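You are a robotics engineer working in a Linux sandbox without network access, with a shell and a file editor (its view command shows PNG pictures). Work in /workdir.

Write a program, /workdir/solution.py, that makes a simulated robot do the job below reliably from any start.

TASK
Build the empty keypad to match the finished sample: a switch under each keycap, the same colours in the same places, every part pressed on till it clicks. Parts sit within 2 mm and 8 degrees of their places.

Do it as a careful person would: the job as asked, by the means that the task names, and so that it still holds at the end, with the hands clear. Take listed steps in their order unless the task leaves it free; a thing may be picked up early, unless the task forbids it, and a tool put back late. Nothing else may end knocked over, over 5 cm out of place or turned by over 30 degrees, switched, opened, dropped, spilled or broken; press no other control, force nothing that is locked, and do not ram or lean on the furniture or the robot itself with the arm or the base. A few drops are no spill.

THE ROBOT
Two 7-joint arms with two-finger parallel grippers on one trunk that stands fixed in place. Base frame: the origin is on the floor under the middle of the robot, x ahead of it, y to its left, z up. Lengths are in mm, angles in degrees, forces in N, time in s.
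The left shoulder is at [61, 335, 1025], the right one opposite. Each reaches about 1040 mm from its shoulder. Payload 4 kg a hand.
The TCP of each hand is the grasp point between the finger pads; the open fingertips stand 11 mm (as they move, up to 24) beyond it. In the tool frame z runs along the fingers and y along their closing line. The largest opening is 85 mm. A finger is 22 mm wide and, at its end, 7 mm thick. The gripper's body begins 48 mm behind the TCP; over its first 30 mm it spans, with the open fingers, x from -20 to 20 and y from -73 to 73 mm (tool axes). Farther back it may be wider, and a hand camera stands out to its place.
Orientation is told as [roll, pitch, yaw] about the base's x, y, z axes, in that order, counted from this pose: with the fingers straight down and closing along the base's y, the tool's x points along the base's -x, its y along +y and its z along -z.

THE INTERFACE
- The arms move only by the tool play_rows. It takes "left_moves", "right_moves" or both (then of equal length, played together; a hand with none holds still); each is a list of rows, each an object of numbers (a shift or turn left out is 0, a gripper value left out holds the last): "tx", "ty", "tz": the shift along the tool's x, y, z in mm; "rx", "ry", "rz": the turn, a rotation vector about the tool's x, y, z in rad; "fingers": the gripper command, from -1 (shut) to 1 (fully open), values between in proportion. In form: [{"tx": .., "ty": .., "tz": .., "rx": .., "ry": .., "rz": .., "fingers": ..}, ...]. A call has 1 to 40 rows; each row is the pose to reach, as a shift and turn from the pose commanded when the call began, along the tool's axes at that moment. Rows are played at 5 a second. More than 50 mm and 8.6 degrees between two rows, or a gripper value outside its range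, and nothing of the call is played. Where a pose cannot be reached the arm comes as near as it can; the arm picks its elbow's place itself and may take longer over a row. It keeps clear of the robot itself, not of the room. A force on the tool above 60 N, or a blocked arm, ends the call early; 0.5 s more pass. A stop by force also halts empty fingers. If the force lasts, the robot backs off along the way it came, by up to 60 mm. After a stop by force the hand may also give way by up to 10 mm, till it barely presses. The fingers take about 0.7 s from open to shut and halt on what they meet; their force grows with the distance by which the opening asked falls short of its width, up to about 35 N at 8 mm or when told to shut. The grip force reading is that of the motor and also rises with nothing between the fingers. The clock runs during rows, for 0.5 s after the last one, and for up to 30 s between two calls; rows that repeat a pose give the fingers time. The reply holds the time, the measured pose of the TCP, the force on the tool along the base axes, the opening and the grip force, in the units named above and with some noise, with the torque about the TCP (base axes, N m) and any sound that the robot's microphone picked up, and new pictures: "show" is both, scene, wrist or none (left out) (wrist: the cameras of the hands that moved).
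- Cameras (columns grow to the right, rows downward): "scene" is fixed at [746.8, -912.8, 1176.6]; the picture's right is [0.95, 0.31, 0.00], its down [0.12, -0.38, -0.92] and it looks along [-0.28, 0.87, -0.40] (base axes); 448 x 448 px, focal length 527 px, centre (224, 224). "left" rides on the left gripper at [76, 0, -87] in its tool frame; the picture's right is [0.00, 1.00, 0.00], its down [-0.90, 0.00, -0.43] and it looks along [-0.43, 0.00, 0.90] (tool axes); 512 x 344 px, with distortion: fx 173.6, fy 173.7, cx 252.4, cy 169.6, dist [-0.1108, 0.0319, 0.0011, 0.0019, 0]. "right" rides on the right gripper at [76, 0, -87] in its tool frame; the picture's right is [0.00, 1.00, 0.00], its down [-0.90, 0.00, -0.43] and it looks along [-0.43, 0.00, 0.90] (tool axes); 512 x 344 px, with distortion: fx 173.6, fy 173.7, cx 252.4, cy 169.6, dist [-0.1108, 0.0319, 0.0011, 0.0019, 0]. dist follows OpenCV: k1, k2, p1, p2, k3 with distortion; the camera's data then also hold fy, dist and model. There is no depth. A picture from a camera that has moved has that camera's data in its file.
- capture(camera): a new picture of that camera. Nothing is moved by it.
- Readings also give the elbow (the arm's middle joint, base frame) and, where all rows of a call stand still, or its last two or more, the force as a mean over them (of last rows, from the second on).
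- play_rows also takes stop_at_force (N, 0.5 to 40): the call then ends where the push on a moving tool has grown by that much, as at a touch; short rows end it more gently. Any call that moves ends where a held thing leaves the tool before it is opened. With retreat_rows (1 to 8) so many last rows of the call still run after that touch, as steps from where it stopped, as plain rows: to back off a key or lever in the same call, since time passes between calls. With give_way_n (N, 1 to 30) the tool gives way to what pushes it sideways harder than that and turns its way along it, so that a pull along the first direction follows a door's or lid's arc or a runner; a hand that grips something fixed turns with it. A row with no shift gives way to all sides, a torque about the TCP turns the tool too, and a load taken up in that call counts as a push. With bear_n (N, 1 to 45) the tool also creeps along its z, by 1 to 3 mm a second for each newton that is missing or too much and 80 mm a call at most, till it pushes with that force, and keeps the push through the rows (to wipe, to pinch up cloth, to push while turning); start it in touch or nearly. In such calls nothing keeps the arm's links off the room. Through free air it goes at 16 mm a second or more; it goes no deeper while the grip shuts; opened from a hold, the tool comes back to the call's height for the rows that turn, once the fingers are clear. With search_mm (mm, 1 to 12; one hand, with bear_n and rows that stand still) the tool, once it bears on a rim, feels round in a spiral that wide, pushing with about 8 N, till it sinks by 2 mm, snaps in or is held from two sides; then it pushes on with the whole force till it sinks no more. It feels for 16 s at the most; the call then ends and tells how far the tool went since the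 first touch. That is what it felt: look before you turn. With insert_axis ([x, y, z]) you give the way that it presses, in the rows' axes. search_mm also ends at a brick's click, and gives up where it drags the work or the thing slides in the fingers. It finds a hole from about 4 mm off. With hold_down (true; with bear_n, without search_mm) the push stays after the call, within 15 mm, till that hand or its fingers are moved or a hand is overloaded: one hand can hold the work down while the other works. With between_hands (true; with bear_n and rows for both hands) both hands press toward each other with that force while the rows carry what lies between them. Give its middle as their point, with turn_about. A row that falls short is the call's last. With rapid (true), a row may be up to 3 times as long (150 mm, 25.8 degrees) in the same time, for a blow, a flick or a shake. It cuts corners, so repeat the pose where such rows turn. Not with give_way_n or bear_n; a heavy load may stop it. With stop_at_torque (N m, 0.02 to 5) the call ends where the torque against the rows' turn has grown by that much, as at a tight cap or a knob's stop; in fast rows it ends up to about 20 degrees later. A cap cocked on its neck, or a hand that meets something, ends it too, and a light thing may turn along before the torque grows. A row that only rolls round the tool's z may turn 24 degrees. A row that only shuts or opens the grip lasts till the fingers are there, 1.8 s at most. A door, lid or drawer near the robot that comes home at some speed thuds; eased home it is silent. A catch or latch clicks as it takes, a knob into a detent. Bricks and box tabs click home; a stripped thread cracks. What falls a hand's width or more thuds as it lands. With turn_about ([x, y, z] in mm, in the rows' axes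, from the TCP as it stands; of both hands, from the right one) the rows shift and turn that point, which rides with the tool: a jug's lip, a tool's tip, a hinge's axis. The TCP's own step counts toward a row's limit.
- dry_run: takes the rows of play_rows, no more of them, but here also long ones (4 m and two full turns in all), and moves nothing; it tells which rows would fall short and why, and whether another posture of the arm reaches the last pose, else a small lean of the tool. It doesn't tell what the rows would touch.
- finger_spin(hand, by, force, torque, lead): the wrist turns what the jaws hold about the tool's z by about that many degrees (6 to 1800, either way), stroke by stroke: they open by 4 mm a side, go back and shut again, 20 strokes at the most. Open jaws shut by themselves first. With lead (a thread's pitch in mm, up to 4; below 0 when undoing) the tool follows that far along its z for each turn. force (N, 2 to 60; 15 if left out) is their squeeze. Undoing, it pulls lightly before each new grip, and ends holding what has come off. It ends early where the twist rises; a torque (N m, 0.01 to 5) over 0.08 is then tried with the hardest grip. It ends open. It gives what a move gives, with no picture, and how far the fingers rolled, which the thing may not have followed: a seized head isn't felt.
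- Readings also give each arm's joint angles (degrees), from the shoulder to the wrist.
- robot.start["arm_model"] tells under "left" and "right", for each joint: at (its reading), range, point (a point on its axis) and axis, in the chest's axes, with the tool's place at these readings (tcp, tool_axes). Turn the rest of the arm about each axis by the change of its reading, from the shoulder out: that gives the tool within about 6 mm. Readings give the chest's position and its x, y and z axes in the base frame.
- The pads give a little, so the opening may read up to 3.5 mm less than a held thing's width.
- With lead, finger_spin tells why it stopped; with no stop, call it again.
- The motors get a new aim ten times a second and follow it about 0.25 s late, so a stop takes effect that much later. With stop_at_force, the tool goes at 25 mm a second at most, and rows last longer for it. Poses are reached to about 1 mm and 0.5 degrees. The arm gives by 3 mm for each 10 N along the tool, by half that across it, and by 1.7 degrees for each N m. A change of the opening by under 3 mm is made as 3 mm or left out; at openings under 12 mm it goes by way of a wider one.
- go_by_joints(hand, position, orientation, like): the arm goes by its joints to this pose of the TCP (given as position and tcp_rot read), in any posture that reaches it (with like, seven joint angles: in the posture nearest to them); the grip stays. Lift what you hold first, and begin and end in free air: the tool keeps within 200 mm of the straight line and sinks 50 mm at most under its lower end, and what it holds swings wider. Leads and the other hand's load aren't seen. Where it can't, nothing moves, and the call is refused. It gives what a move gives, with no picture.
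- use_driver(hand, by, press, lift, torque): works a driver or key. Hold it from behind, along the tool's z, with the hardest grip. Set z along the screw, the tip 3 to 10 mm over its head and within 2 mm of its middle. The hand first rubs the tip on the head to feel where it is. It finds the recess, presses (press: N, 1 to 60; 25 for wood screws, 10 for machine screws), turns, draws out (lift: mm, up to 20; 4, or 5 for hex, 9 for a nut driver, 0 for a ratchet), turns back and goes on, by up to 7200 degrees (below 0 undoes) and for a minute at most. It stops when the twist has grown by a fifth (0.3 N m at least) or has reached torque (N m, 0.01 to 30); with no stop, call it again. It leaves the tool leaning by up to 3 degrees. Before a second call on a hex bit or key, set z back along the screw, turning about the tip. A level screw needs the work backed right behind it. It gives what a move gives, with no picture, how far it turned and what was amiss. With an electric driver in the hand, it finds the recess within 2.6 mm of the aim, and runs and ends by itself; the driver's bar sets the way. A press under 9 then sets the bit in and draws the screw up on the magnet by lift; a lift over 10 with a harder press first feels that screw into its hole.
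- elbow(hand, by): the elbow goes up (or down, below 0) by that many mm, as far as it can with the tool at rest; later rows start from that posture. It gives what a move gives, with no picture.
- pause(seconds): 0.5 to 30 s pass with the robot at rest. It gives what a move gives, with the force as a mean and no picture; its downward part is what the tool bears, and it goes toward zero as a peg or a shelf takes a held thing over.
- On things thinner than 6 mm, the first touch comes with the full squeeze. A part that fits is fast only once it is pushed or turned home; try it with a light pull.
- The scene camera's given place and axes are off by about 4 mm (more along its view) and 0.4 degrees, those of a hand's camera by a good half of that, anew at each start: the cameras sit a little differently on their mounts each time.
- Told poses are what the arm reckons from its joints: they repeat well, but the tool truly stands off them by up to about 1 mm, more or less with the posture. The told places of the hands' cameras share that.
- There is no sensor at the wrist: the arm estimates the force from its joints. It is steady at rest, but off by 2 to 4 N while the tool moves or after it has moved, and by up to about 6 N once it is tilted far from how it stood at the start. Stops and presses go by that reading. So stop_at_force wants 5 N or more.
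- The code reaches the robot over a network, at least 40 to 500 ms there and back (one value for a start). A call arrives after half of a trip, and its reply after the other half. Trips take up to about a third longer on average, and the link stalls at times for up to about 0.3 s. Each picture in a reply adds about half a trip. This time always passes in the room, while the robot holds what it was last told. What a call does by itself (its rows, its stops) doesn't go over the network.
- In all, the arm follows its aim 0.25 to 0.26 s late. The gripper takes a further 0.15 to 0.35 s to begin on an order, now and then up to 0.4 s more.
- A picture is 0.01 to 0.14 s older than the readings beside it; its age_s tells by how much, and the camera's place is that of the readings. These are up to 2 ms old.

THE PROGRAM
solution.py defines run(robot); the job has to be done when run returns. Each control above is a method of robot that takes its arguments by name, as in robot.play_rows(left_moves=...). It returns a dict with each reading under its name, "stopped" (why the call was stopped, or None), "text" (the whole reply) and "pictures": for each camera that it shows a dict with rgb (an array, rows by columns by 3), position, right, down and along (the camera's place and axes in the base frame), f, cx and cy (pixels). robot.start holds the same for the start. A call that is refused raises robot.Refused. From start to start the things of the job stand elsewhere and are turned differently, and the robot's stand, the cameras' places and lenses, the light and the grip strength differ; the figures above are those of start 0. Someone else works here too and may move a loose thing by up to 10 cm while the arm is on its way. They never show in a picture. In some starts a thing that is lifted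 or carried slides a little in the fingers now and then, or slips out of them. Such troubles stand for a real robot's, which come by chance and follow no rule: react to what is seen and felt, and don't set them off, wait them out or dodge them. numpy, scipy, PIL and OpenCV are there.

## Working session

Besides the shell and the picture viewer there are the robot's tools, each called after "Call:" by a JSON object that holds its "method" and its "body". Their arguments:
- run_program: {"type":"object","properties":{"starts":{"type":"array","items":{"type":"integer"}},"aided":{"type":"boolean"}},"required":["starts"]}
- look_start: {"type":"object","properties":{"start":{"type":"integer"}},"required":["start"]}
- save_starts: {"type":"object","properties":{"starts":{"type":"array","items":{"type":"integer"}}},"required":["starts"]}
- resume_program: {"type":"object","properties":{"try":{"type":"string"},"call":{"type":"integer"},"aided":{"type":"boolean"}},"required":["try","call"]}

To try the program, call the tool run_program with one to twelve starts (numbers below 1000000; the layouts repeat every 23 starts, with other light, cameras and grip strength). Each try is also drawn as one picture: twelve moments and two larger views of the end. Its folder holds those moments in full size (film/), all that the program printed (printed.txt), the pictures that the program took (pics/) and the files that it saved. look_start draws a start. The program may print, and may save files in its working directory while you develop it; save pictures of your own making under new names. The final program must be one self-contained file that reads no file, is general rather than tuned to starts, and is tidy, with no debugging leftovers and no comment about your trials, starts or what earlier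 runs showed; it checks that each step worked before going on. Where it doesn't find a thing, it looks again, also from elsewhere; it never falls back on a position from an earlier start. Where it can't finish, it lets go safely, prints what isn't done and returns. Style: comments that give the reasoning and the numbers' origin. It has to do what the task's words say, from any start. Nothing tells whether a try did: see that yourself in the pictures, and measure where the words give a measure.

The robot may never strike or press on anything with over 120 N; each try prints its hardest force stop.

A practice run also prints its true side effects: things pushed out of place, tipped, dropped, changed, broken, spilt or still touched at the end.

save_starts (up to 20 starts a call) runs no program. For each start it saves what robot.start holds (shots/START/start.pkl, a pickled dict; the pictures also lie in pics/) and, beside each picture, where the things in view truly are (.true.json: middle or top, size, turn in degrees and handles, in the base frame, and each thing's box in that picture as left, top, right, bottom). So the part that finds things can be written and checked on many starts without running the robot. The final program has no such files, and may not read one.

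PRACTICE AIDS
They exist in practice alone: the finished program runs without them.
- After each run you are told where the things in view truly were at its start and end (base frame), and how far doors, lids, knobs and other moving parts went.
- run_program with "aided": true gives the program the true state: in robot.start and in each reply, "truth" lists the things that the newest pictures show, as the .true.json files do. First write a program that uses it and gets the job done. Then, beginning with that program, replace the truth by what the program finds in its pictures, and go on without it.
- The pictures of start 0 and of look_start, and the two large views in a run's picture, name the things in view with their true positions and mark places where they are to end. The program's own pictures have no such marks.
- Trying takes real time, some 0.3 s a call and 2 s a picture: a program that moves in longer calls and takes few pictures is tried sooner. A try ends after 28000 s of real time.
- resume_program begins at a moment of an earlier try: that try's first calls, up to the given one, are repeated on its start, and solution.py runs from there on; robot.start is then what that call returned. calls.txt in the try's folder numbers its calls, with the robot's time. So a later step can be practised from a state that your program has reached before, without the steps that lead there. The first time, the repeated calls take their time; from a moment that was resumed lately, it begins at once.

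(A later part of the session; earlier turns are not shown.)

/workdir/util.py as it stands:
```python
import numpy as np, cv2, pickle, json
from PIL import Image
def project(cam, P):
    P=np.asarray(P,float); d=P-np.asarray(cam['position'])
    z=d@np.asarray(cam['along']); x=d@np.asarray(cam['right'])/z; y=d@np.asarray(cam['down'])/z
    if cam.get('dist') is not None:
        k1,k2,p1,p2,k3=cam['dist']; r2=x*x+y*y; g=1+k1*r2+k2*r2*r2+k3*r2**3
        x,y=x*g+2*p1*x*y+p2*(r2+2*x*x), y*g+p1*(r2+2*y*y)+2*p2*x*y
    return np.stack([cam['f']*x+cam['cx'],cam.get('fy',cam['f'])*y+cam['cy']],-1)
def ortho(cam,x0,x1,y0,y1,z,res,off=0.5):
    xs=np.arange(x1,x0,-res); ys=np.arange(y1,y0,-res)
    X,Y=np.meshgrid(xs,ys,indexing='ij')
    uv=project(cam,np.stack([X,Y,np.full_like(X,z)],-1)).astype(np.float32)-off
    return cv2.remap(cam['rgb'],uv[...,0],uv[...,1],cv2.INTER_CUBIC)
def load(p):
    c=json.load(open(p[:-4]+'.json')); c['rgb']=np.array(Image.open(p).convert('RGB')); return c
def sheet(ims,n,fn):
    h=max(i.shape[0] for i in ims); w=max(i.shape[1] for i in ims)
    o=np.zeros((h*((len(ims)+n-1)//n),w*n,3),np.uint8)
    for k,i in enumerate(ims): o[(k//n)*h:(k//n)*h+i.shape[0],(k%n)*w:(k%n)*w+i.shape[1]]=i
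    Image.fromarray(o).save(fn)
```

View /workdir/v/a.png

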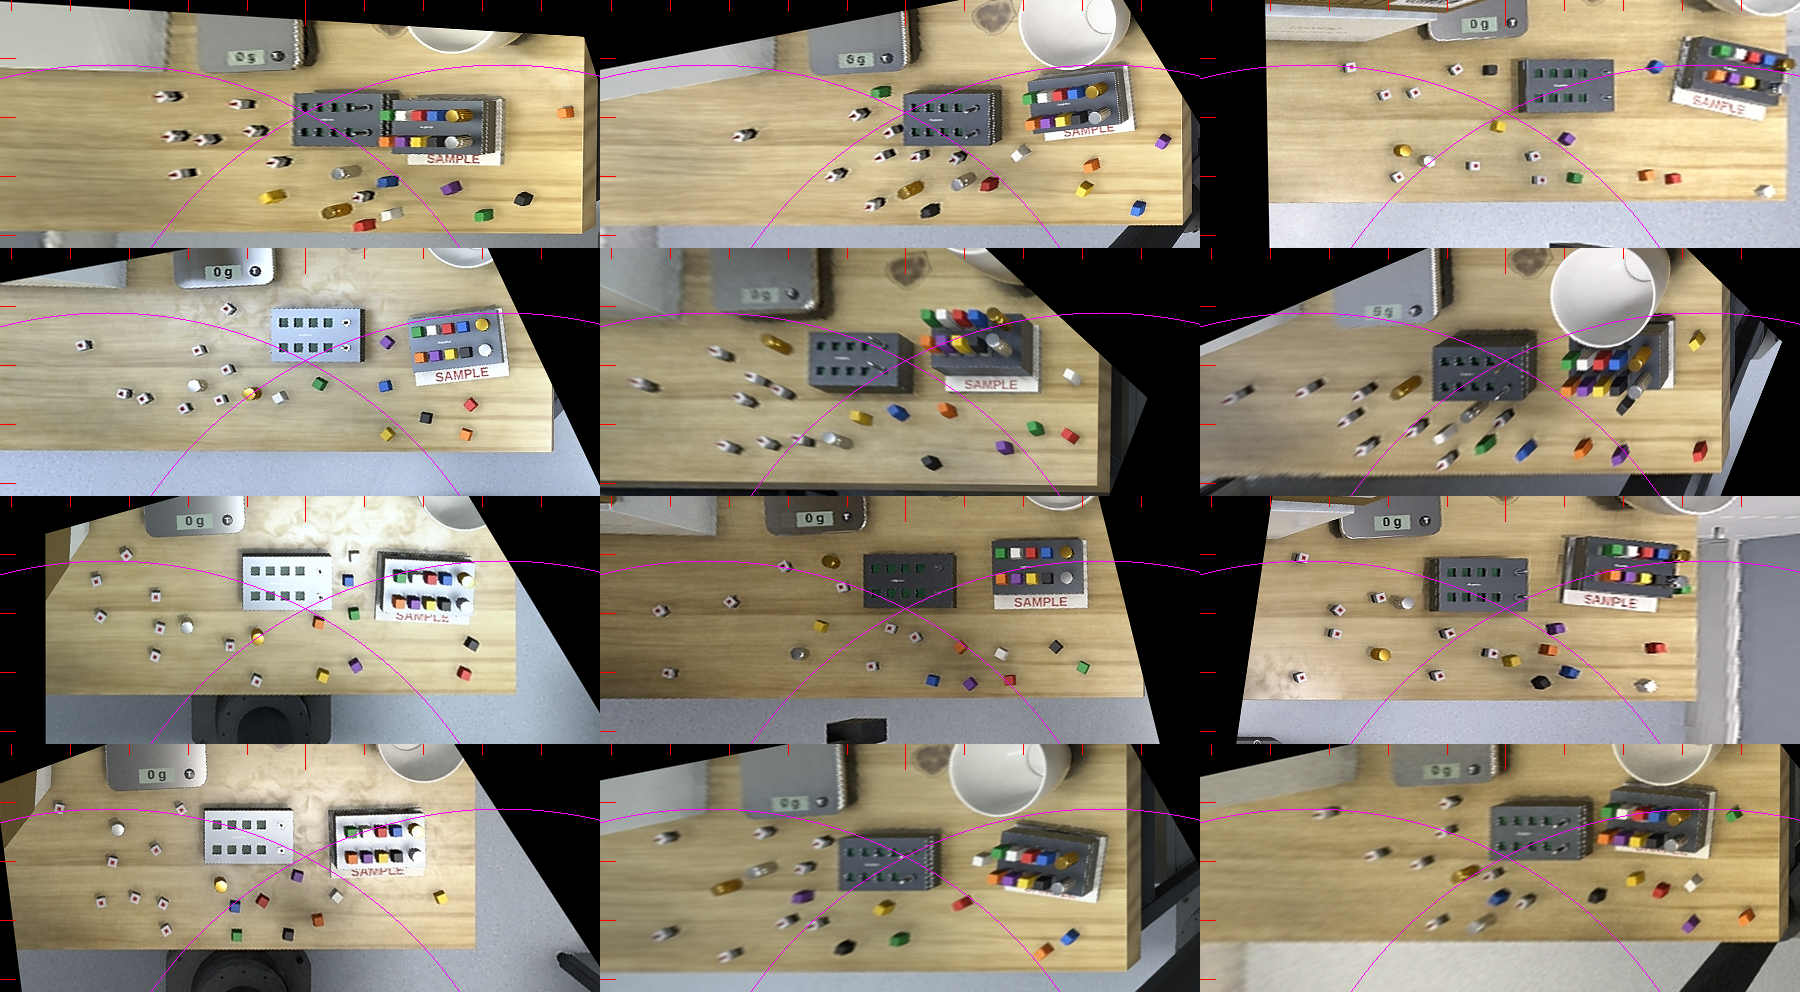

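```bash
cd /workdir; cat > lib0.py <<'EOF'
import numpy as np, cv2, pickle
from scipy.spatial.transform import Rotation as Rot

DOWN = np.diag([-1.0, 1.0, -1.0])
def rot_of(rpy): return Rot.from_euler('xyz', rpy, degrees=True).as_matrix() @ DOWN
def rpy_of(R): return Rot.from_matrix(R @ DOWN).as_euler('xyz', degrees=True)
def lean(azimuth, tilt):
    """Tool axes: fingers point down and outward along the azimuth, camera on top."""
    a, t = np.radians(azimuth), np.radians(tilt)
    h = np.array([np.cos(a), np.sin(a), 0]); up = np.array([0, 0, 1.0])
    z = h*np.sin(t) - up*np.cos(t); x = h*np.cos(t) + up*np.sin(t)
    return np.column_stack([x, np.cross(z, x), z])

class Kin:
    def __init__(s, start, hand):
        m = start['arm_model'][hand]
        s.at = np.array(m['at']); s.range = np.array(m['range'])
        C = np.array(start['chest axes']).T; c = np.array(start['chest position'])
        s.pt = np.array(m['point']) @ C.T + c
        s.ax = np.array(m['axis']) @ C.T; s.ax /= np.linalg.norm(s.ax, axis=1)[:, None]
        s.tcp = C @ np.array(m['tcp']) + c
        s.R = Rot.from_matrix(C @ np.array(m['tool_axes']).T).as_matrix()
    def fk(s, q):
        R = np.eye(3); t = np.zeros(3); pts = []; axs = []
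        for i in range(7):
            pts.append(R @ s.pt[i] + t); axs.append(R @ s.ax[i])
            Q = cv2.Rodrigues(s.ax[i]*np.radians(q[i]-s.at[i]))[0]
            t = t + R @ (s.pt[i] - Q @ s.pt[i]); R = R @ Q
        return R @ s.tcp + t, R @ s.R, np.array(pts), np.array(axs)
    def ik(s, p, R, q, n=60):
        q = np.array(q, float)
        for _ in range(n):
            p0, R0, pts, axs = s.fk(q)
            e = np.r_[p-p0, 300*cv2.Rodrigues(R @ R0.T)[0].ravel()]
            if np.linalg.norm(e) < 0.05: break
            J = np.vstack([np.cross(axs, p0-pts).T, 300*axs.T])
            dq = np.degrees(J.T @ np.linalg.solve(J @ J.T + 100*np.eye(6), e))
            dq *= min(1, 12/np.abs(dq).max())
            q = np.clip(q+dq, s.range[:, 0]+1, s.range[:, 1]-1)
        return q, np.linalg.norm(e)

class Arm:
    def __init__(s, robot, hand):
        s.robot, s.hand = robot, hand
        s.read(robot.start); s.log = []
    def read(s, r):
        h = s.hand; s.r = r
        s.p = np.array(r[h+'_position'], float); s.R = rot_of(r[h+'_tcp_rot'])
        s.width = r[h+'_width']; s.force = np.array(r[h+'_contact_force']); s.q = np.array(r[h+'_joint angles'])
    def rows(s, poses, width=None):
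        out = []
        for p, R in poses:
            t = s.R.T @ (p-s.p); w = Rot.from_matrix(s.R.T @ R).as_rotvec()
            row = dict(zip(('tx','ty','tz','rx','ry','rz'), map(float, np.r_[t, w])))
            if width is not None: row['fingers'] = width/42.5-1
            out.append(row)
        return out
    def play(s, rows, **kw):
        r = s.robot.play_rows(**{s.hand+'_moves': rows}, **kw); s.read(r)
        return r
    def move(s, p, R=None, width=None, step=40, hold=0, **kw):
        p = np.array(p, float); R = s.R if R is None else R
        w = Rot.from_matrix(s.R.T @ R).as_rotvec()
        n = int(max(1, np.ceil(np.linalg.norm(p-s.p)/step), np.ceil(np.degrees(np.linalg.norm(w))/7.5)))
        poses = [(s.p+(p-s.p)*k/n, s.R @ Rot.from_rotvec(w*k/n).as_matrix()) for k in range(1, n+1)]
        poses += [poses[-1]]*hold
        return s.play(s.rows(poses, width), **kw)
    def snap(s, tag=''):
        r = s.robot.capture(camera=s.hand); s.read(r)
        c = dict(r['pictures'][s.hand]); c.update(p=s.p, R=s.R, width=s.width, tag=tag, q=s.q, hand=s.hand, truth=r.get('truth'))
        s.log.append(c); return c
    def st(s, tag, p=None):
        print(tag, 'p', s.p.round(1), 'err', None if p is None else (s.p-p).round(1), 'rpy', rpy_of(s.R).round(1), 'w', s.width, 'F', s.force, 'q', s.q, s.r['stopped'], 't', s.r['time_s'])
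EOF
cat > t_kin.py <<'EOF'
from lib0 import *
d=pickle.load(open('shots/0/start.pkl','rb'))
for hand,sg in (('right',1),('left',-1)):
    k=Kin(d,hand)
    q0=[0,40,0,80,0,60,0]
    print(hand,k.fk(q0)[0],rpy_of(k.fk(q0)[1]),k.fk([0]*7)[2].round(1),k.fk([0]*7)[0])
    for p,az,t in (([700,-50*sg,790],90*sg,45),([780,0,790],90*sg,45),([780,-50*sg,790],90*sg,45),([700,-50*sg,850],0,30),([600,-300*sg,780],0,45),([520,-300*sg,780],0,45),([520,-300*sg,780],90*sg,45),([520,-300*sg,780],-90*sg,45)):
        q,e=k.ik(np.array(p),lean(az,t),q0,200); print(p,az,t,q.round(0),round(e,2),k.fk(q)[2][3].round())
EOF
python3 t_kin.py
```

```text
right [ 602.62237013 -328.80935495  880.25170245] [ 4.96048838e-03 -2.08252432e-03  1.79978060e+02] [[  59.9 -330.   896.3]
 [  60.  -335.4 1024.7]
 [  60.  -341.8 1235.1]
 [  60.  -335.4 1445.5]
 [  60.  -329.  1653.9]
 [  60.  -328.8 1759.8]
 [  60.1 -328.7 1927.2]] [  60.10704662 -328.71211787 2069.34756044]
[700, -50, 790] 90 45 [-12.  76. -50.  57.   3.  51.  86.] 0.01 [ 456. -426. 1130.]
[780, 0, 790] 90 45 [  5.  88. -45.  14.   1.  74.  85.] 0.01 [ 479. -303. 1046.]
[780, -50, 790] 90 45 [ -1.  86. -46.  20.   1.  73.  88.] 0.02 [ 479. -345. 1059.]
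[700, -50, 850] 0 30 [ 38.  48.  15.  80.   8.  27. -37.] 0.04 [ 310. -141. 1306.]
[600, -300, 780] 0 45 [  8.  47.   5. 130.  -2. -42.  -5.] 0.0 [ 364. -290. 1313.]
[520, -300, 780] 0 45 [  9.  48.   2. 144.  -4. -58.  -4.] 9.19 [ 371. -289. 1305.]
[520, -300, 780] 90 45 [-51.  68. -51.  95.   6.  46. 104.] 0.03 [ 297. -638. 1186.]
[520, -300, 780] -90 45 [  56.   66.   49.   92.   -3.   54. -109.] 0.0 [ 282.  -15. 1194.]
left [602.69546957 328.58509402 880.23622818] [-3.68362034e-03  3.51467692e-05  1.79992117e+02] [[  60.1  330.   896.3]
 [  60.   335.3 1024.7]
 [  60.1  341.8 1235.1]
 [  60.1  335.3 1445.5]
 [  60.1  329.  1653.9]
 [  60.1  328.8 1760. ]
 [  60.2  328.6 1927.4]] [  60.27797032  328.63739948 2069.45424351]
[700, 50, 790] -90 45 [-13.  76. -50.  57.   3.  51.  86.] 0.01 [ 456.  426. 1130.]
[780, 0, 790] -90 45 [  5.  88. -45.  14.   1.  74.  85.] 0.05 [ 480.  304. 1047.]
[780, 50, 790] -90 45 [ -1.  86. -46.  20.   1.  73.  88.] 0.02 [ 479.  346. 1059.]
[700, 50, 850] 0 30 [ 38.  48.  15.  80.   8.  27. -37.] 0.04 [ 310.  141. 1306.]
[600, 300, 780] 0 45 [  8.  47.   5. 130.  -2. -42.  -5.] 0.0 [ 364.  290. 1313.]
[520, 300, 780] 0 45 [  9.  48.   2. 144.  -4. -58.  -4.] 9.28 [ 371.  289. 1306.]
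[520, 300, 780] -90 45 [-51.  68. -51.  95.   6.  46. 104.] 0.03 [ 297.  638. 1187.]
[520, 300, 780] 90 45 [  56.   66.   49.   92.   -3.   54. -109.] 0.0 [ 282.   15. 1194.]
```

```bash
cd /workdir; cat > main.py <<'EOF'
def run(robot):
    print([m for m in dir(robot) if not m.startswith('_')])
    a = Arm(robot, 'right'); k = Kin(robot.start, 'right')
    b = Arm(robot, 'left')
    b.move([450, 380, 1050]); b.st('left')
    p = np.array([600, -200, 950.]); R = lean(45, 30)
    q, e = k.ik(p, R, [0,40,0,80,0,60,0], 200); print(q, e)
    r = robot.go_by_joints(hand='right', position=list(p), orientation=list(rpy_of(R)), like=list(q)); a.read(r); a.st('joints', p)
    print(r['text']); print(r.keys())
    for tag, p, az, t in [('high', (620,-150,900), 45, 30), ('pad', (697,-58,850), 90, 45), ('pad', (697,-58,815), 90, 45), ('pad', (697,-110,825), 90, 45), ('pad', (697,-58,830), 0, 30),
                          ('sample', (690,-250,850), 0, 30), ('sample', (690,-250,850), 90, 45), ('sw', (567,-84,800), 75, 45), ('sw', (567,-84,782), 75, 45), ('knob', (560,-50,800), 30, 45), ('cap', (581,-234,800), 27, 45), ('cap', (581,-234,780), 27, 45)]:
        p = np.array(p, float)
        if np.linalg.norm((p-a.p)[:2]) > 10: 
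            a.move([a.p[0], a.p[1], max(a.p[2], 850)]); a.move([p[0], p[1], max(p[2], 850)], lean(az, t))
        a.move(p, lean(az, t), width=30); a.st(tag, p)
        c = a.snap(tag); a.st(' snap', p)
    print(a.r['text'])
    pickle.dump(a.log, open('log.pkl', 'wb'))
EOF
cat lib0.py main.py > solution.py
```

```text
(no output)
```

Call:
{"method": "run_program", "body": {"starts": [0], "aided": true}}

```text
start 0: the program crashed; ended at 13 s after 6 calls; force stops 0; side effects: none; picture: runs/003_start0/film.png
truly, at the start (base frame, mm): key switch middle [663.0, 186.0, 758.0], turned 126.0 degrees; key switch middle [625.0, 62.0, 758.0], turned -24.0 degrees; key switch middle [604.0, 228.0, 758.0], turned -166.0 degrees; key switch middle [567.0, -84.0, 758.0], turned 75.0 degrees; key switch middle [738.0, 256.0, 758.0], turned 34.0 degrees; key switch middle [726.0, 128.0, 758.0], turned -101.0 degrees; key switch middle [679.0, 103.0, 758.0], turned 58.0 degrees; key switch middle [669.0, 241.0, 758.0], turned -128.0 degrees; green keycap middle [534.0, -291.0, 756.0], turned 92.0 degrees; white keycap middle [536.0, -133.0, 756.0], turned -171.0 degrees; red keycap middle [516.0, -86.0, 756.0], turned -87.0 degrees; blue keycap middle [592.0, -124.0, 756.0], turned -180.0 degrees; orange keycap middle [712.0, -430.0, 756.0], turned -83.0 degrees; purple keycap middle [581.0, -234.0, 756.0], turned 27.0 degrees; yellow keycap middle [565.0, 74.0, 756.0], turned -60.0 degrees; black keycap middle [562.0, -359.0, 756.0], turned -24.0 degrees
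truly, at the end (base frame, mm): key switch middle [663.0, 186.0, 758.0], turned 126.0 degrees; key switch middle [625.0, 62.0, 758.0], turned -24.0 degrees; key switch middle [604.0, 228.0, 758.0], turned -166.0 degrees; key switch middle [567.0, -84.0, 758.0], turned 75.0 degrees; key switch middle [738.0, 256.0, 758.0], turned 34.0 degrees; key switch middle [726.0, 128.0, 758.0], turned -101.0 degrees; key switch middle [679.0, 103.0, 758.0], turned 58.0 degrees; key switch middle [669.0, 241.0, 758.0], turned -128.0 degrees; green keycap middle [534.0, -291.0, 756.0], turned 92.0 degrees; white keycap middle [536.0, -133.0, 756.0], turned -171.0 degrees; red keycap middle [516.0, -86.0, 756.0], turned -87.0 degrees; blue keycap middle [592.0, -124.0, 756.0], turned -180.0 degrees; orange keycap middle [712.0, -430.0, 756.0], turned -83.0 degrees; purple keycap middle [581.0, -234.0, 756.0], turned 27.0 degrees; yellow keycap middle [565.0, 74.0, 756.0], turned -60.0 degrees; black keycap middle [562.0, -359.0, 756.0], turned -24.0 degrees
['Refused', 'start']
left p [ 450.4  380.  1050.5] err None rpy [-0.1 -0.2 -0.1] w 85.1 F [ 0.2 -0.5  0. ] q [-41.   16.8 -44.3  91.   11.8  76.9 175.4] None t 2.2
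[-17.74136348  28.44722383 -29.3190346  100.70488053  -9.86736379
  30.57643116  46.8114032 ] 0.03224012101390168
joints p [ 600.4 -200.   950.1] err [0.4 0.  0.1] rpy [   0.   30. -135.] w 85.1 F [-0.6 -0.6 -1.3] q [-18.7  28.8 -30.9 100.7  -8.1  30.4  45.3] None t 8.1
time_s: 8.1
left_position: [450.3, 379.8, 1050.1]
left_tcp_rot: [0.0, -0.1, 0.0]
left_contact_force: [-0.1, 0.1, 1.6]
left_torque: [-0.08, 0.0, 0.09]
left_width: 85.1
left_gripper_force: 0.0
left_joint angles: [-40.8, 16.8, -44.1, 91.0, 11.9, 76.9, 175.2]
left_elbow: [144.0, 412.0, 1429.0]
right_position: [600.4, -200.0, 950.1]
right_tcp_rot: [0.0, 30.0, -135.0]
right_contact_force: [-0.6, -0.6, -1.3]
right_torque: [0.16, -0.32, 0.04]
right_width: 85.1
right_gripper_force: 0.1
right_joint angles: [-18.7, 28.8, -30.9, 100.7, -8.1, 30.4, 45.3]
right_elbow: [247.1, -400.0, 1394.9]
chest position: [-0.0, 0.0, 1024.7]
chest axes: [[1.0, 0.0, 0.0], [0.0, 1.0, 0.0], [0.0, 0.0, 1.0]]
dict_keys(['stopped', 'text', 'time_s', 'left_position', 'left_tcp_rot', 'left_contact_force', 'left_torque', 'left_width', 'left_gripper_force', 'left_joint angles', 'left_elbow', 'right_position', 'right_tcp_rot', 'right_contact_force', 'right_torque', 'right_width', 'right_gripper_force', 'right_joint angles', 'right_elbow', 'chest position', 'chest axes', 'truth', 'pictures'])
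high p [ 619.5 -150.   899.7] err [-0.5  0.  -0.3] rpy [   0.   30. -135.] w 30.4 F [-1.3  0.7  1.3] q [ -8.4  35.2 -25.9  99.8  -5.4  22.7  39.6] None t 12.3
Traceback (most recent call last):
  File "solution.py", line 89, in run
    c = a.snap(tag); a.st(' snap', p)
  File "solution.py", line 69, in snap
    r = s.robot.capture(camera=s.hand); s.read(r)
                                        ~~~~~~^^^
  File "solution.py", line 48, in read
    s.p = np.array(r[h+'_position'], float); s.R = rot_of(r[h+'_tcp_rot'])
                   ~^^^^^^^^^^^^^^^
KeyError: 'right_position'
```

```bash
cd /workdir; python3 - <<'EOF'
s=open('lib0.py').read()
s=s.replace("r = s.robot.capture(camera=s.hand); s.read(r)","s.read(s.robot.pause(seconds=0.5)); r = s.robot.capture(camera=s.hand)")
open('lib0.py','w').write(s)
s=open('main.py').read()
s=s.replace("print(r['text']); print(r.keys())","").replace("    print(a.r['text'])\n","    print(robot.capture(camera='scene')['text'])\n")
open('main.py','w').write(s)
EOF
cat lib0.py main.py > solution.py
```

```text
(no output)
```

Call:
{"method": "run_program", "body": {"starts": [0], "aided": true}}

```text
start 0: the program ran to its end; ended at 75 s after 55 calls; force stops 0; side effects: none; picture: runs/004_start0/film.png
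truly, at the start (base frame, mm): key switch middle [663.0, 186.0, 758.0], turned 126.0 degrees; key switch middle [625.0, 62.0, 758.0], turned -24.0 degrees; key switch middle [604.0, 228.0, 758.0], turned -166.0 degrees; key switch middle [567.0, -84.0, 758.0], turned 75.0 degrees; key switch middle [738.0, 256.0, 758.0], turned 34.0 degrees; key switch middle [726.0, 128.0, 758.0], turned -101.0 degrees; key switch middle [679.0, 103.0, 758.0], turned 58.0 degrees; key switch middle [669.0, 241.0, 758.0], turned -128.0 degrees; green keycap middle [534.0, -291.0, 756.0], turned 92.0 degrees; white keycap middle [536.0, -133.0, 756.0], turned -171.0 degrees; red keycap middle [516.0, -86.0, 756.0], turned -87.0 degrees; blue keycap middle [592.0, -124.0, 756.0], turned -180.0 degrees; orange keycap middle [712.0, -430.0, 756.0], turned -83.0 degrees; purple keycap middle [581.0, -234.0, 756.0], turned 27.0 degrees; yellow keycap middle [565.0, 74.0, 756.0], turned -60.0 degrees; black keycap middle [562.0, -359.0, 756.0], turned -24.0 degrees
truly, at the end (base frame, mm): key switch middle [663.0, 186.0, 758.0], turned 126.0 degrees; key switch middle [625.0, 62.0, 758.0], turned -24.0 degrees; key switch middle [604.0, 228.0, 758.0], turned -166.0 degrees; key switch middle [567.0, -84.0, 758.0], turned 75.0 degrees; key switch middle [738.0, 256.0, 758.0], turned 34.0 degrees; key switch middle [726.0, 128.0, 758.0], turned -101.0 degrees; key switch middle [679.0, 103.0, 758.0], turned 58.0 degrees; key switch middle [669.0, 241.0, 758.0], turned -128.0 degrees; green keycap middle [534.0, -291.0, 756.0], turned 92.0 degrees; white keycap middle [536.0, -133.0, 756.0], turned -171.0 degrees; red keycap middle [516.0, -86.0, 756.0], turned -87.0 degrees; blue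 keycap middle [592.0, -124.0, 756.0], turned -180.0 degrees; orange keycap middle [712.0, -430.0, 756.0], turned -83.0 degrees; purple keycap middle [581.0, -234.0, 756.0], turned 27.0 degrees; yellow keycap middle [565.0, 74.0, 756.0], turned -60.0 degrees; black keycap middle [562.0, -359.0, 756.0], turned -24.0 degrees
 83.1 -21.2  24.4 -14. ] None t 35.1
 snap p [696.2 -57.6 830.1] err [-0.8  0.4  0.1] rpy [ 1.000e-01  3.000e+01 -1.799e+02] w 30.4 F [1.6 0.8 0.2] q [ 46.6  51.2  31.2  83.2 -21.2  24.4 -14. ] None t 36.5
sample p [ 689.7 -250.7  849.5] err [-0.3 -0.7 -0.5] rpy [   0.2   30.1 -179.9] w 30.4 F [0.3 0.5 1.9] q [ 19.2  40.1  15.1  98.2 -19.   13.5   7.3] None t 41.7
 snap p [ 689.7 -250.   849.6] err [-0.3  0.  -0.4] rpy [   0.2   30.1 -179.9] w 30.4 F [-0.2  0.1  1.7] q [ 19.2  40.   15.1  98.2 -19.   13.6   7.3] None t 43.1
sample p [ 691.  -250.2  850. ] err [ 1.  -0.2  0. ] rpy [  0.2  44.9 -89.9] w 30.4 F [-1.5  0.6  0.1] q [-30.7  71.9 -52.5  56.1   4.7  68.3  94.1] None t 47.1
 snap p [ 690.9 -250.   850.2] err [0.9 0.  0.2] rpy [  0.1  44.9 -90.1] w 30.4 F [-2.2  0.2 -0.8] q [-30.8  71.8 -52.5  56.2   4.7  68.2  93.9] None t 48.4
sw p [568.  -83.3 799.7] err [ 1.   0.7 -0.3] rpy [ 1.000e-01  4.540e+01 -1.047e+02] w 30.4 F [-1.9  0.1  0. ] q [-26.8  63.3 -51.1 104.4  -0.3  12.2  78.2] None t 53.4
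 snap p [567.7 -83.5 799.9] err [ 0.7  0.5 -0.1] rpy [ 1.000e-01  4.530e+01 -1.047e+02] w 30.4 F [-1.6  0.2  0. ] q [-26.7  63.1 -51.  104.4  -0.4  12.2  78.1] None t 54.7
sw p [566.6 -84.  781.6] err [-0.4  0.  -0.4] rpy [  -0.4   45.2 -105.5] w 30.4 F [0.  0.8 0.7] q [-26.4  65.3 -50.1 104.5   0.3  10.5  78.5] None t 56.4
 snap p [566.8 -83.7 782. ] err [-0.2  0.3  0. ] rpy [  -0.4   45.1 -105.5] w 30.4 F [-0.5  1.1  0.1] q [-26.3  65.1 -50.  104.5   0.2  10.5  78.4] None t 57.8
knob p [560.1 -49.2 799.6] err [ 0.1  0.8 -0.4] rpy [  -0.2   45.  -150.1] w 30.4 F [-0.4 -0.2  2. ] q [  0.2  53.7 -41.1 123.5 -30.9 -42.4  49.1] None t 63.4
 snap p [560.3 -49.3 800.1] err [0.3 0.7 0.1] rpy [  -0.2   45.  -150.1] w 30.4 F [-0.4  0.2  1.9] q [ 1.000e-01  5.370e+01 -4.100e+01  1.235e+02 -3.100e+01 -4.230e+01
  4.910e+01] None t 64.8
cap p [ 581.2 -233.1  799.4] err [ 0.2  0.9 -0.6] rpy [  -0.2   45.  -153.1] w 30.4 F [ 0.6 -0.2  0.7] q [-31.5  54.5 -43.9 128.7 -11.9 -32.9  53.6] None t 69.8
 snap p [ 581.1 -233.1  799.4] err [ 0.1  0.9 -0.6] rpy [  -0.2   45.  -153.1] w 30.4 F [1.1 0.1 0.9] q [-31.4  54.5 -43.9 128.7 -12.  -32.9  53.6] None t 71.2
cap p [ 581.3 -233.6  779.7] err [ 0.3  0.4 -0.3] rpy [  -0.2   45.  -153.1] w 30.4 F [0.3 0.5 1.2] q [-31.   58.  -42.8 128.6 -10.  -35.6  53.8] None t 72.8
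 snap p [ 581.2 -233.8  779.9] err [ 0.2  0.2 -0.1] rpy [  -0.2   45.  -153.1] w 30.4 F [0.5 0.7 1.4] q [-31.   57.9 -42.8 128.6 -10.  -35.6  53.8] None t 74.2
taken
```

```bash
cd /workdir; ls runs/004_start0 runs/004_start0/pics | head -40; ls; head -c 1500 runs/004_start0/calls.txt; python3 -c "
from util import *
L=pickle.load(open('runs/004_start0/log.pkl','rb'))
sheet([c['rgb'] for c in L],3,'v/a.png')
for c in L: print(c['tag'],[(t['name'],t['centre'],t['size'],t['foot_top_z']) for t in (c['truth'] or []) if 'key ' not in t['name'] and 'keycap' not in t['name']] if not isinstance(c['truth'],dict) else c['truth'].keys(), c['R'].T@(c['position']-c['p']))
"
```

```text
runs/004_start0:
calls.txt
film
film.png
log.pkl
pics
printed.txt
solution.py

runs/004_start0/pics:
000_left.json
000_left.png
000_right.json
000_right.png
000_scene.json
000_scene.png
009_right.json
009_right.png
015_right.json
015_right.png
018_right.json
018_right.png
024_right.json
024_right.png
031_right.json
031_right.png
037_right.json
037_right.png
041_right.json
041_right.png
047_right.json
047_right.png
051_right.json
051_right.png
057_right.json
057_right.png
063_right.json
063_right.png
067_right.json
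067_right.png
lib0.py
main.py
pics
runs
shots
solution.py
start0
t_kin.py
util.py
v
1 2.2 s play_rows
2 8.1 s go_by_joints
3 9.2 s play_rows
4 10.4 s play_rows
5 12.0 s play_rows
6 13.3 s pause
7 13.7 s capture
8 14.9 s play_rows
9 17.3 s play_rows
10 18.4 s play_rows
11 19.7 s pause
12 20.1 s capture
13 21.5 s play_rows
14 22.9 s pause
15 23.2 s capture
16 24.5 s play_rows
17 25.7 s play_rows
18 26.8 s play_rows
19 28.1 s pause
20 28.5 s capture
21 29.7 s play_rows
22 34.0 s play_rows
23 35.1 s play_rows
24 36.5 s pause
25 36.8 s capture
26 38.8 s play_rows
27 40.7 s play_rows
28 41.7 s play_rows
29 43.1 s pause
30 43.4 s capture
31 47.1 s play_rows
32 48.4 s pause
33 48.8 s capture
34 50.0 s play_rows
35 52.1 s play_rows
36 53.4 s play_rows
37 54.7 s pause
38 55.1 s capture
39 56.4 s play_rows
40 57.8 s pause
41 58.1 s capture
42 59.7 s play_rows
43 62.0 s play_rows
44 63.4 s play_rows
45 64.8 s pause
46 65.1 s capture
47 66.7 s play_rows
48 68.6 s play_rows
49 69.8 s play_rows
50 71.2 s pause
51 71.6 s capture
52 72.8 s play_rows
53 74.2 s pause
54 74.5 s capture
55 75.1 s capture
high [] [ 76.24384147   0.28284271 -87.19998072]
pad [] [ 76.00337081   0.13871457 -87.17751077]
pad [] [ 7.57914863e+01  3.84160627e-02 -8.71064816e+01]
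pad [] [ 75.82967225   0.39770432 -87.27687344]
pad [] [ 76.14878835   0.2911026  -87.09361224]
sample [] [ 76.30113297   0.14264609 -86.96071964]
sample [] [ 75.93327709   0.16462624 -86.82378895]
sw [] [ 7.59656054e+01  8.21194553e-03 -8.71541549e+01]
sw [] [ 75.93560546   0.39988157 -87.14794271]
knob [] [ 7.60643392e+01 -7.57584659e-02 -8.68533278e+01]
cap [] [ 76.37064185   0.27654466 -87.25536423]
cap [] [ 7.60963745e+01  8.22343762e-03 -8.71044299e+01]
```

View /workdir/v/a.png

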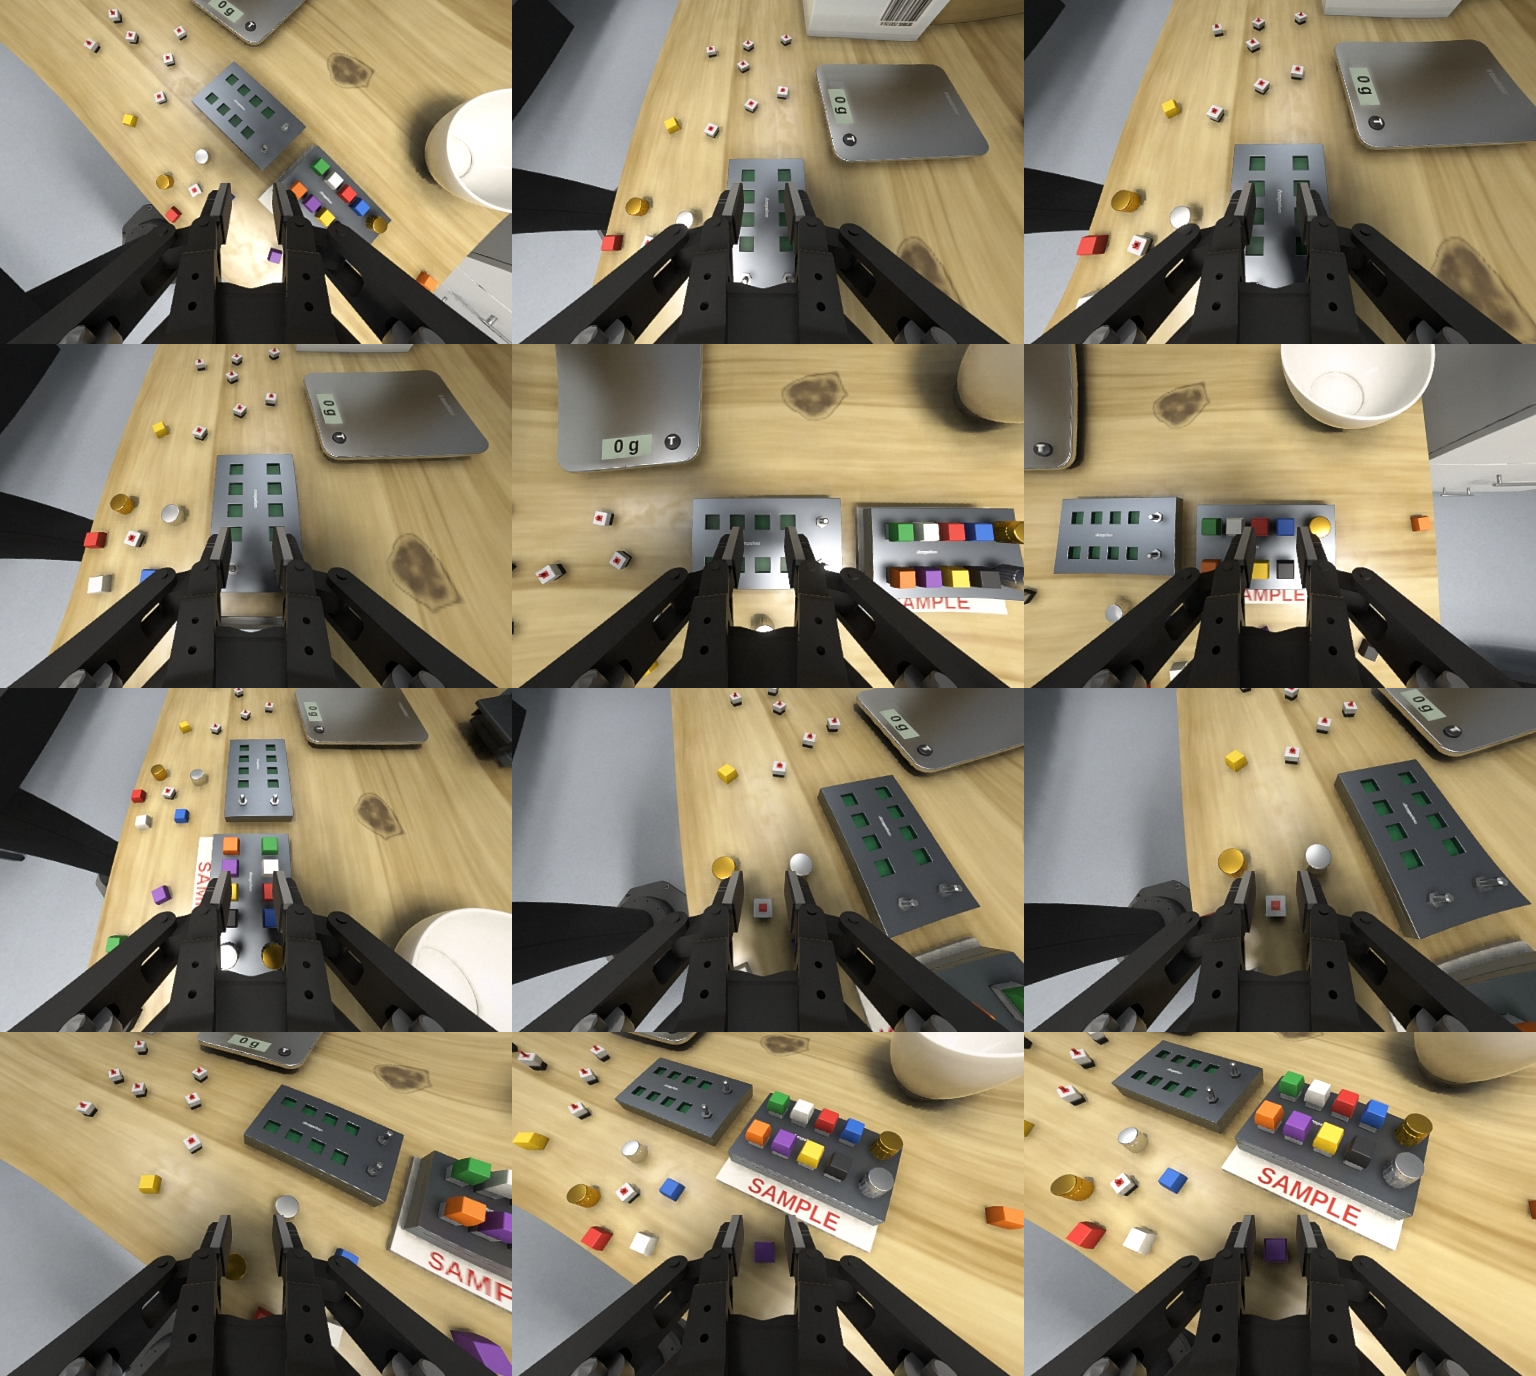

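```bash
cd /workdir; python3 -c "
from util import *
L=pickle.load(open('runs/004_start0/log.pkl','rb'))
def crop(i,x,y,w,h,k): return cv2.resize(L[i]['rgb'][y:y+h,x:x+w],None,fx=k,fy=k,interpolation=cv2.INTER_CUBIC)
sheet([crop(8,300,60,200,200,4),crop(11,200,30,220,200,3.6),crop(8,170,130,160,120,5),crop(11,20,80,160,150,5)],2,'v/a.png')
"

```

```text
(no output)
```

View /workdir/v/a.png

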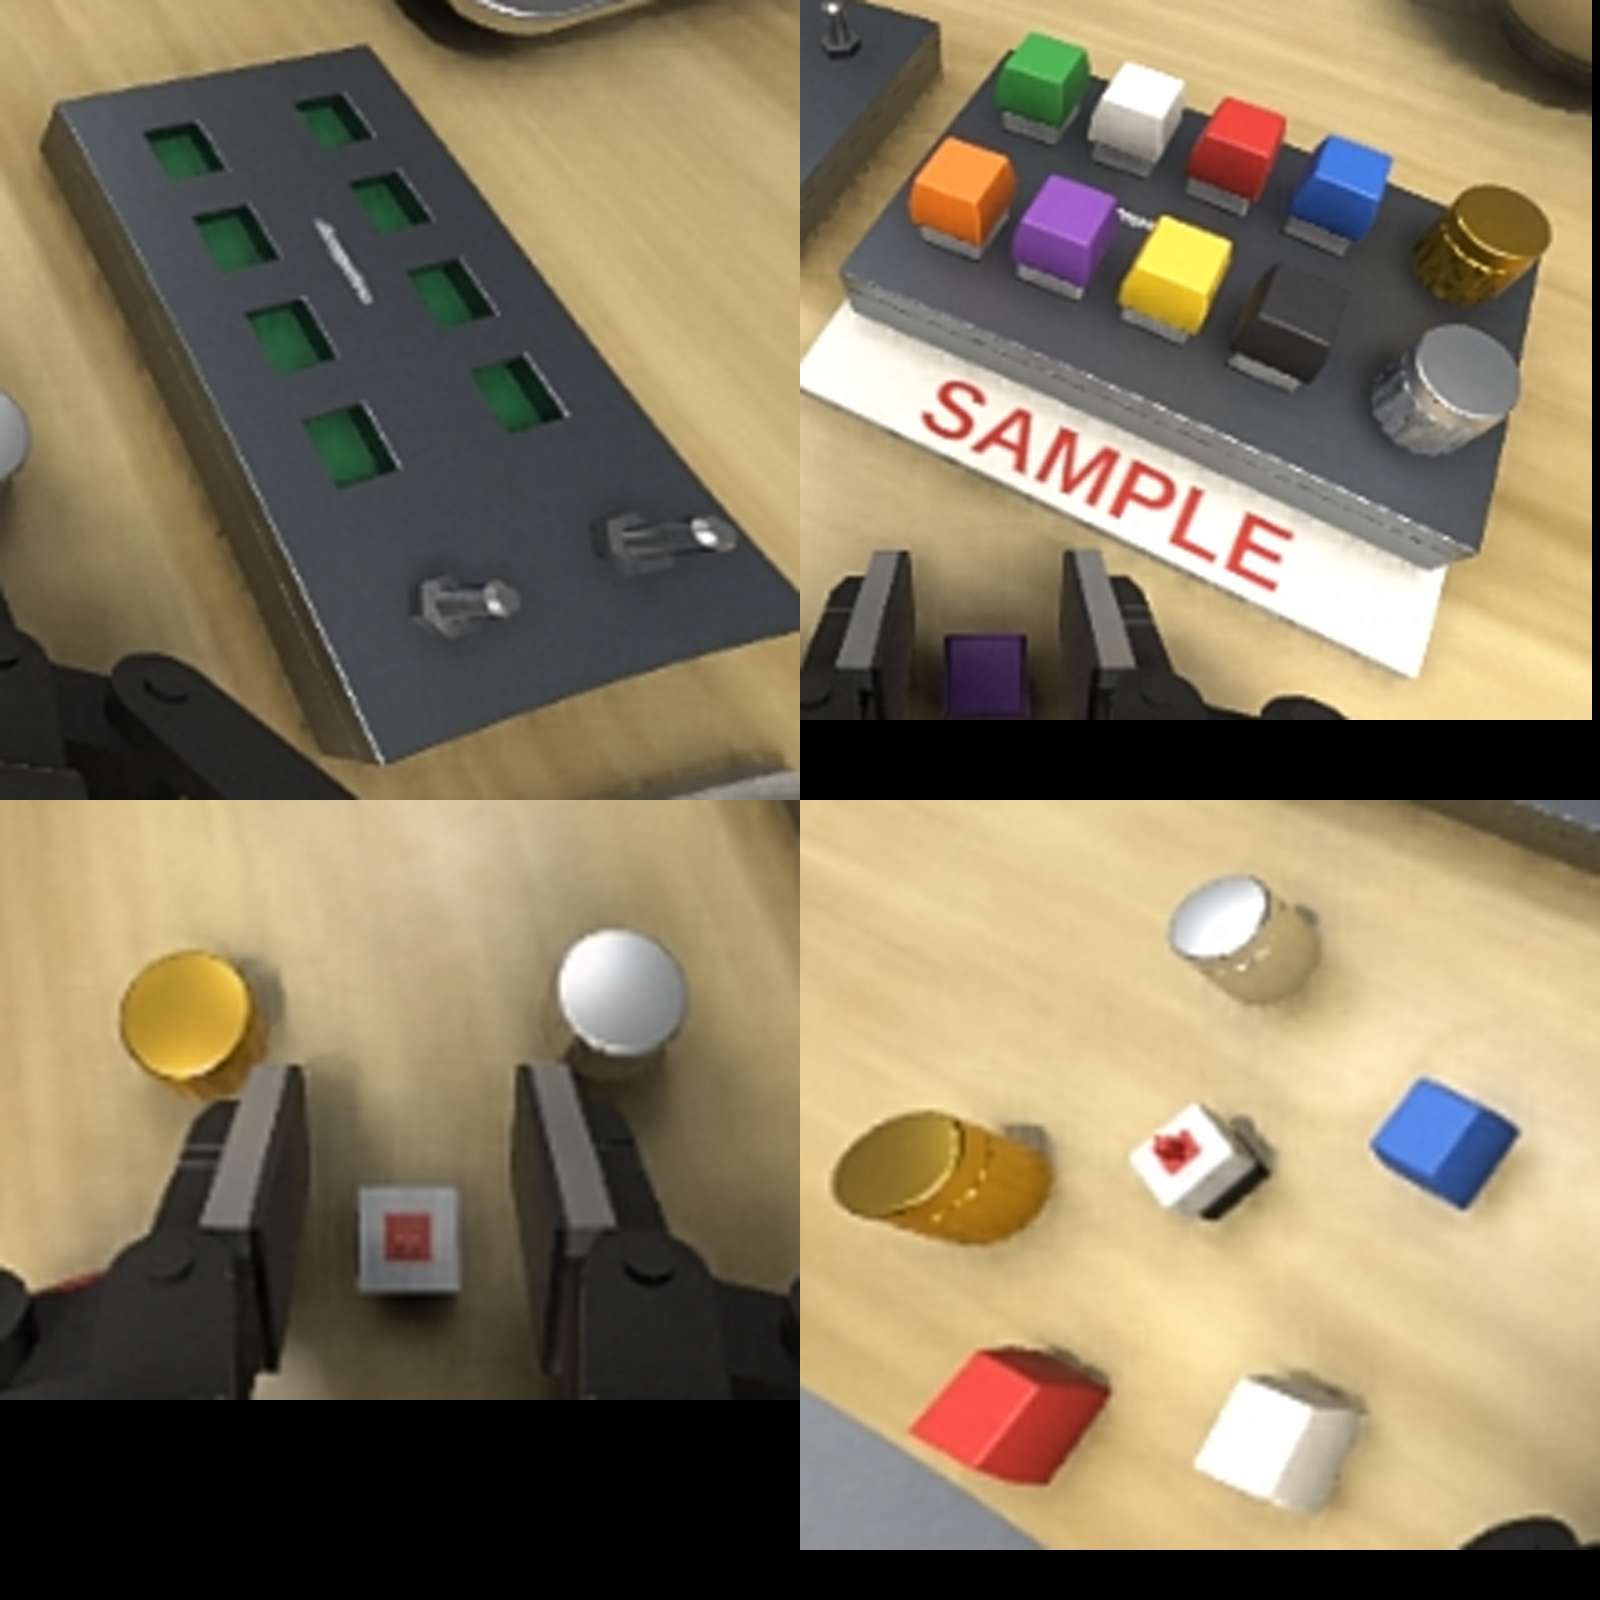

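```bash
cd /workdir; python3 -c "
from util import *
L=pickle.load(open('runs/004_start0/log.pkl','rb'))
ims=[]
for i in (0,6,8,9,5,11):
    im=ortho(L[i],640,760,-150,30,766,0.33).copy()
    for x in range(640,760,10): cv2.line(im,(0,int((760-x)/.33)),(12 if x%50 else 30,int((760-x)/.33)),(255,0,0),1)
    for y in range(-150,30,10): cv2.line(im,(int((30-y)/.33),0),(int((30-y)/.33),12 if y%50 else 30),(255,0,0),1)
    ims.append(im)
sheet(ims,3,'v/a.png')
"

```

```text
(no output)
```

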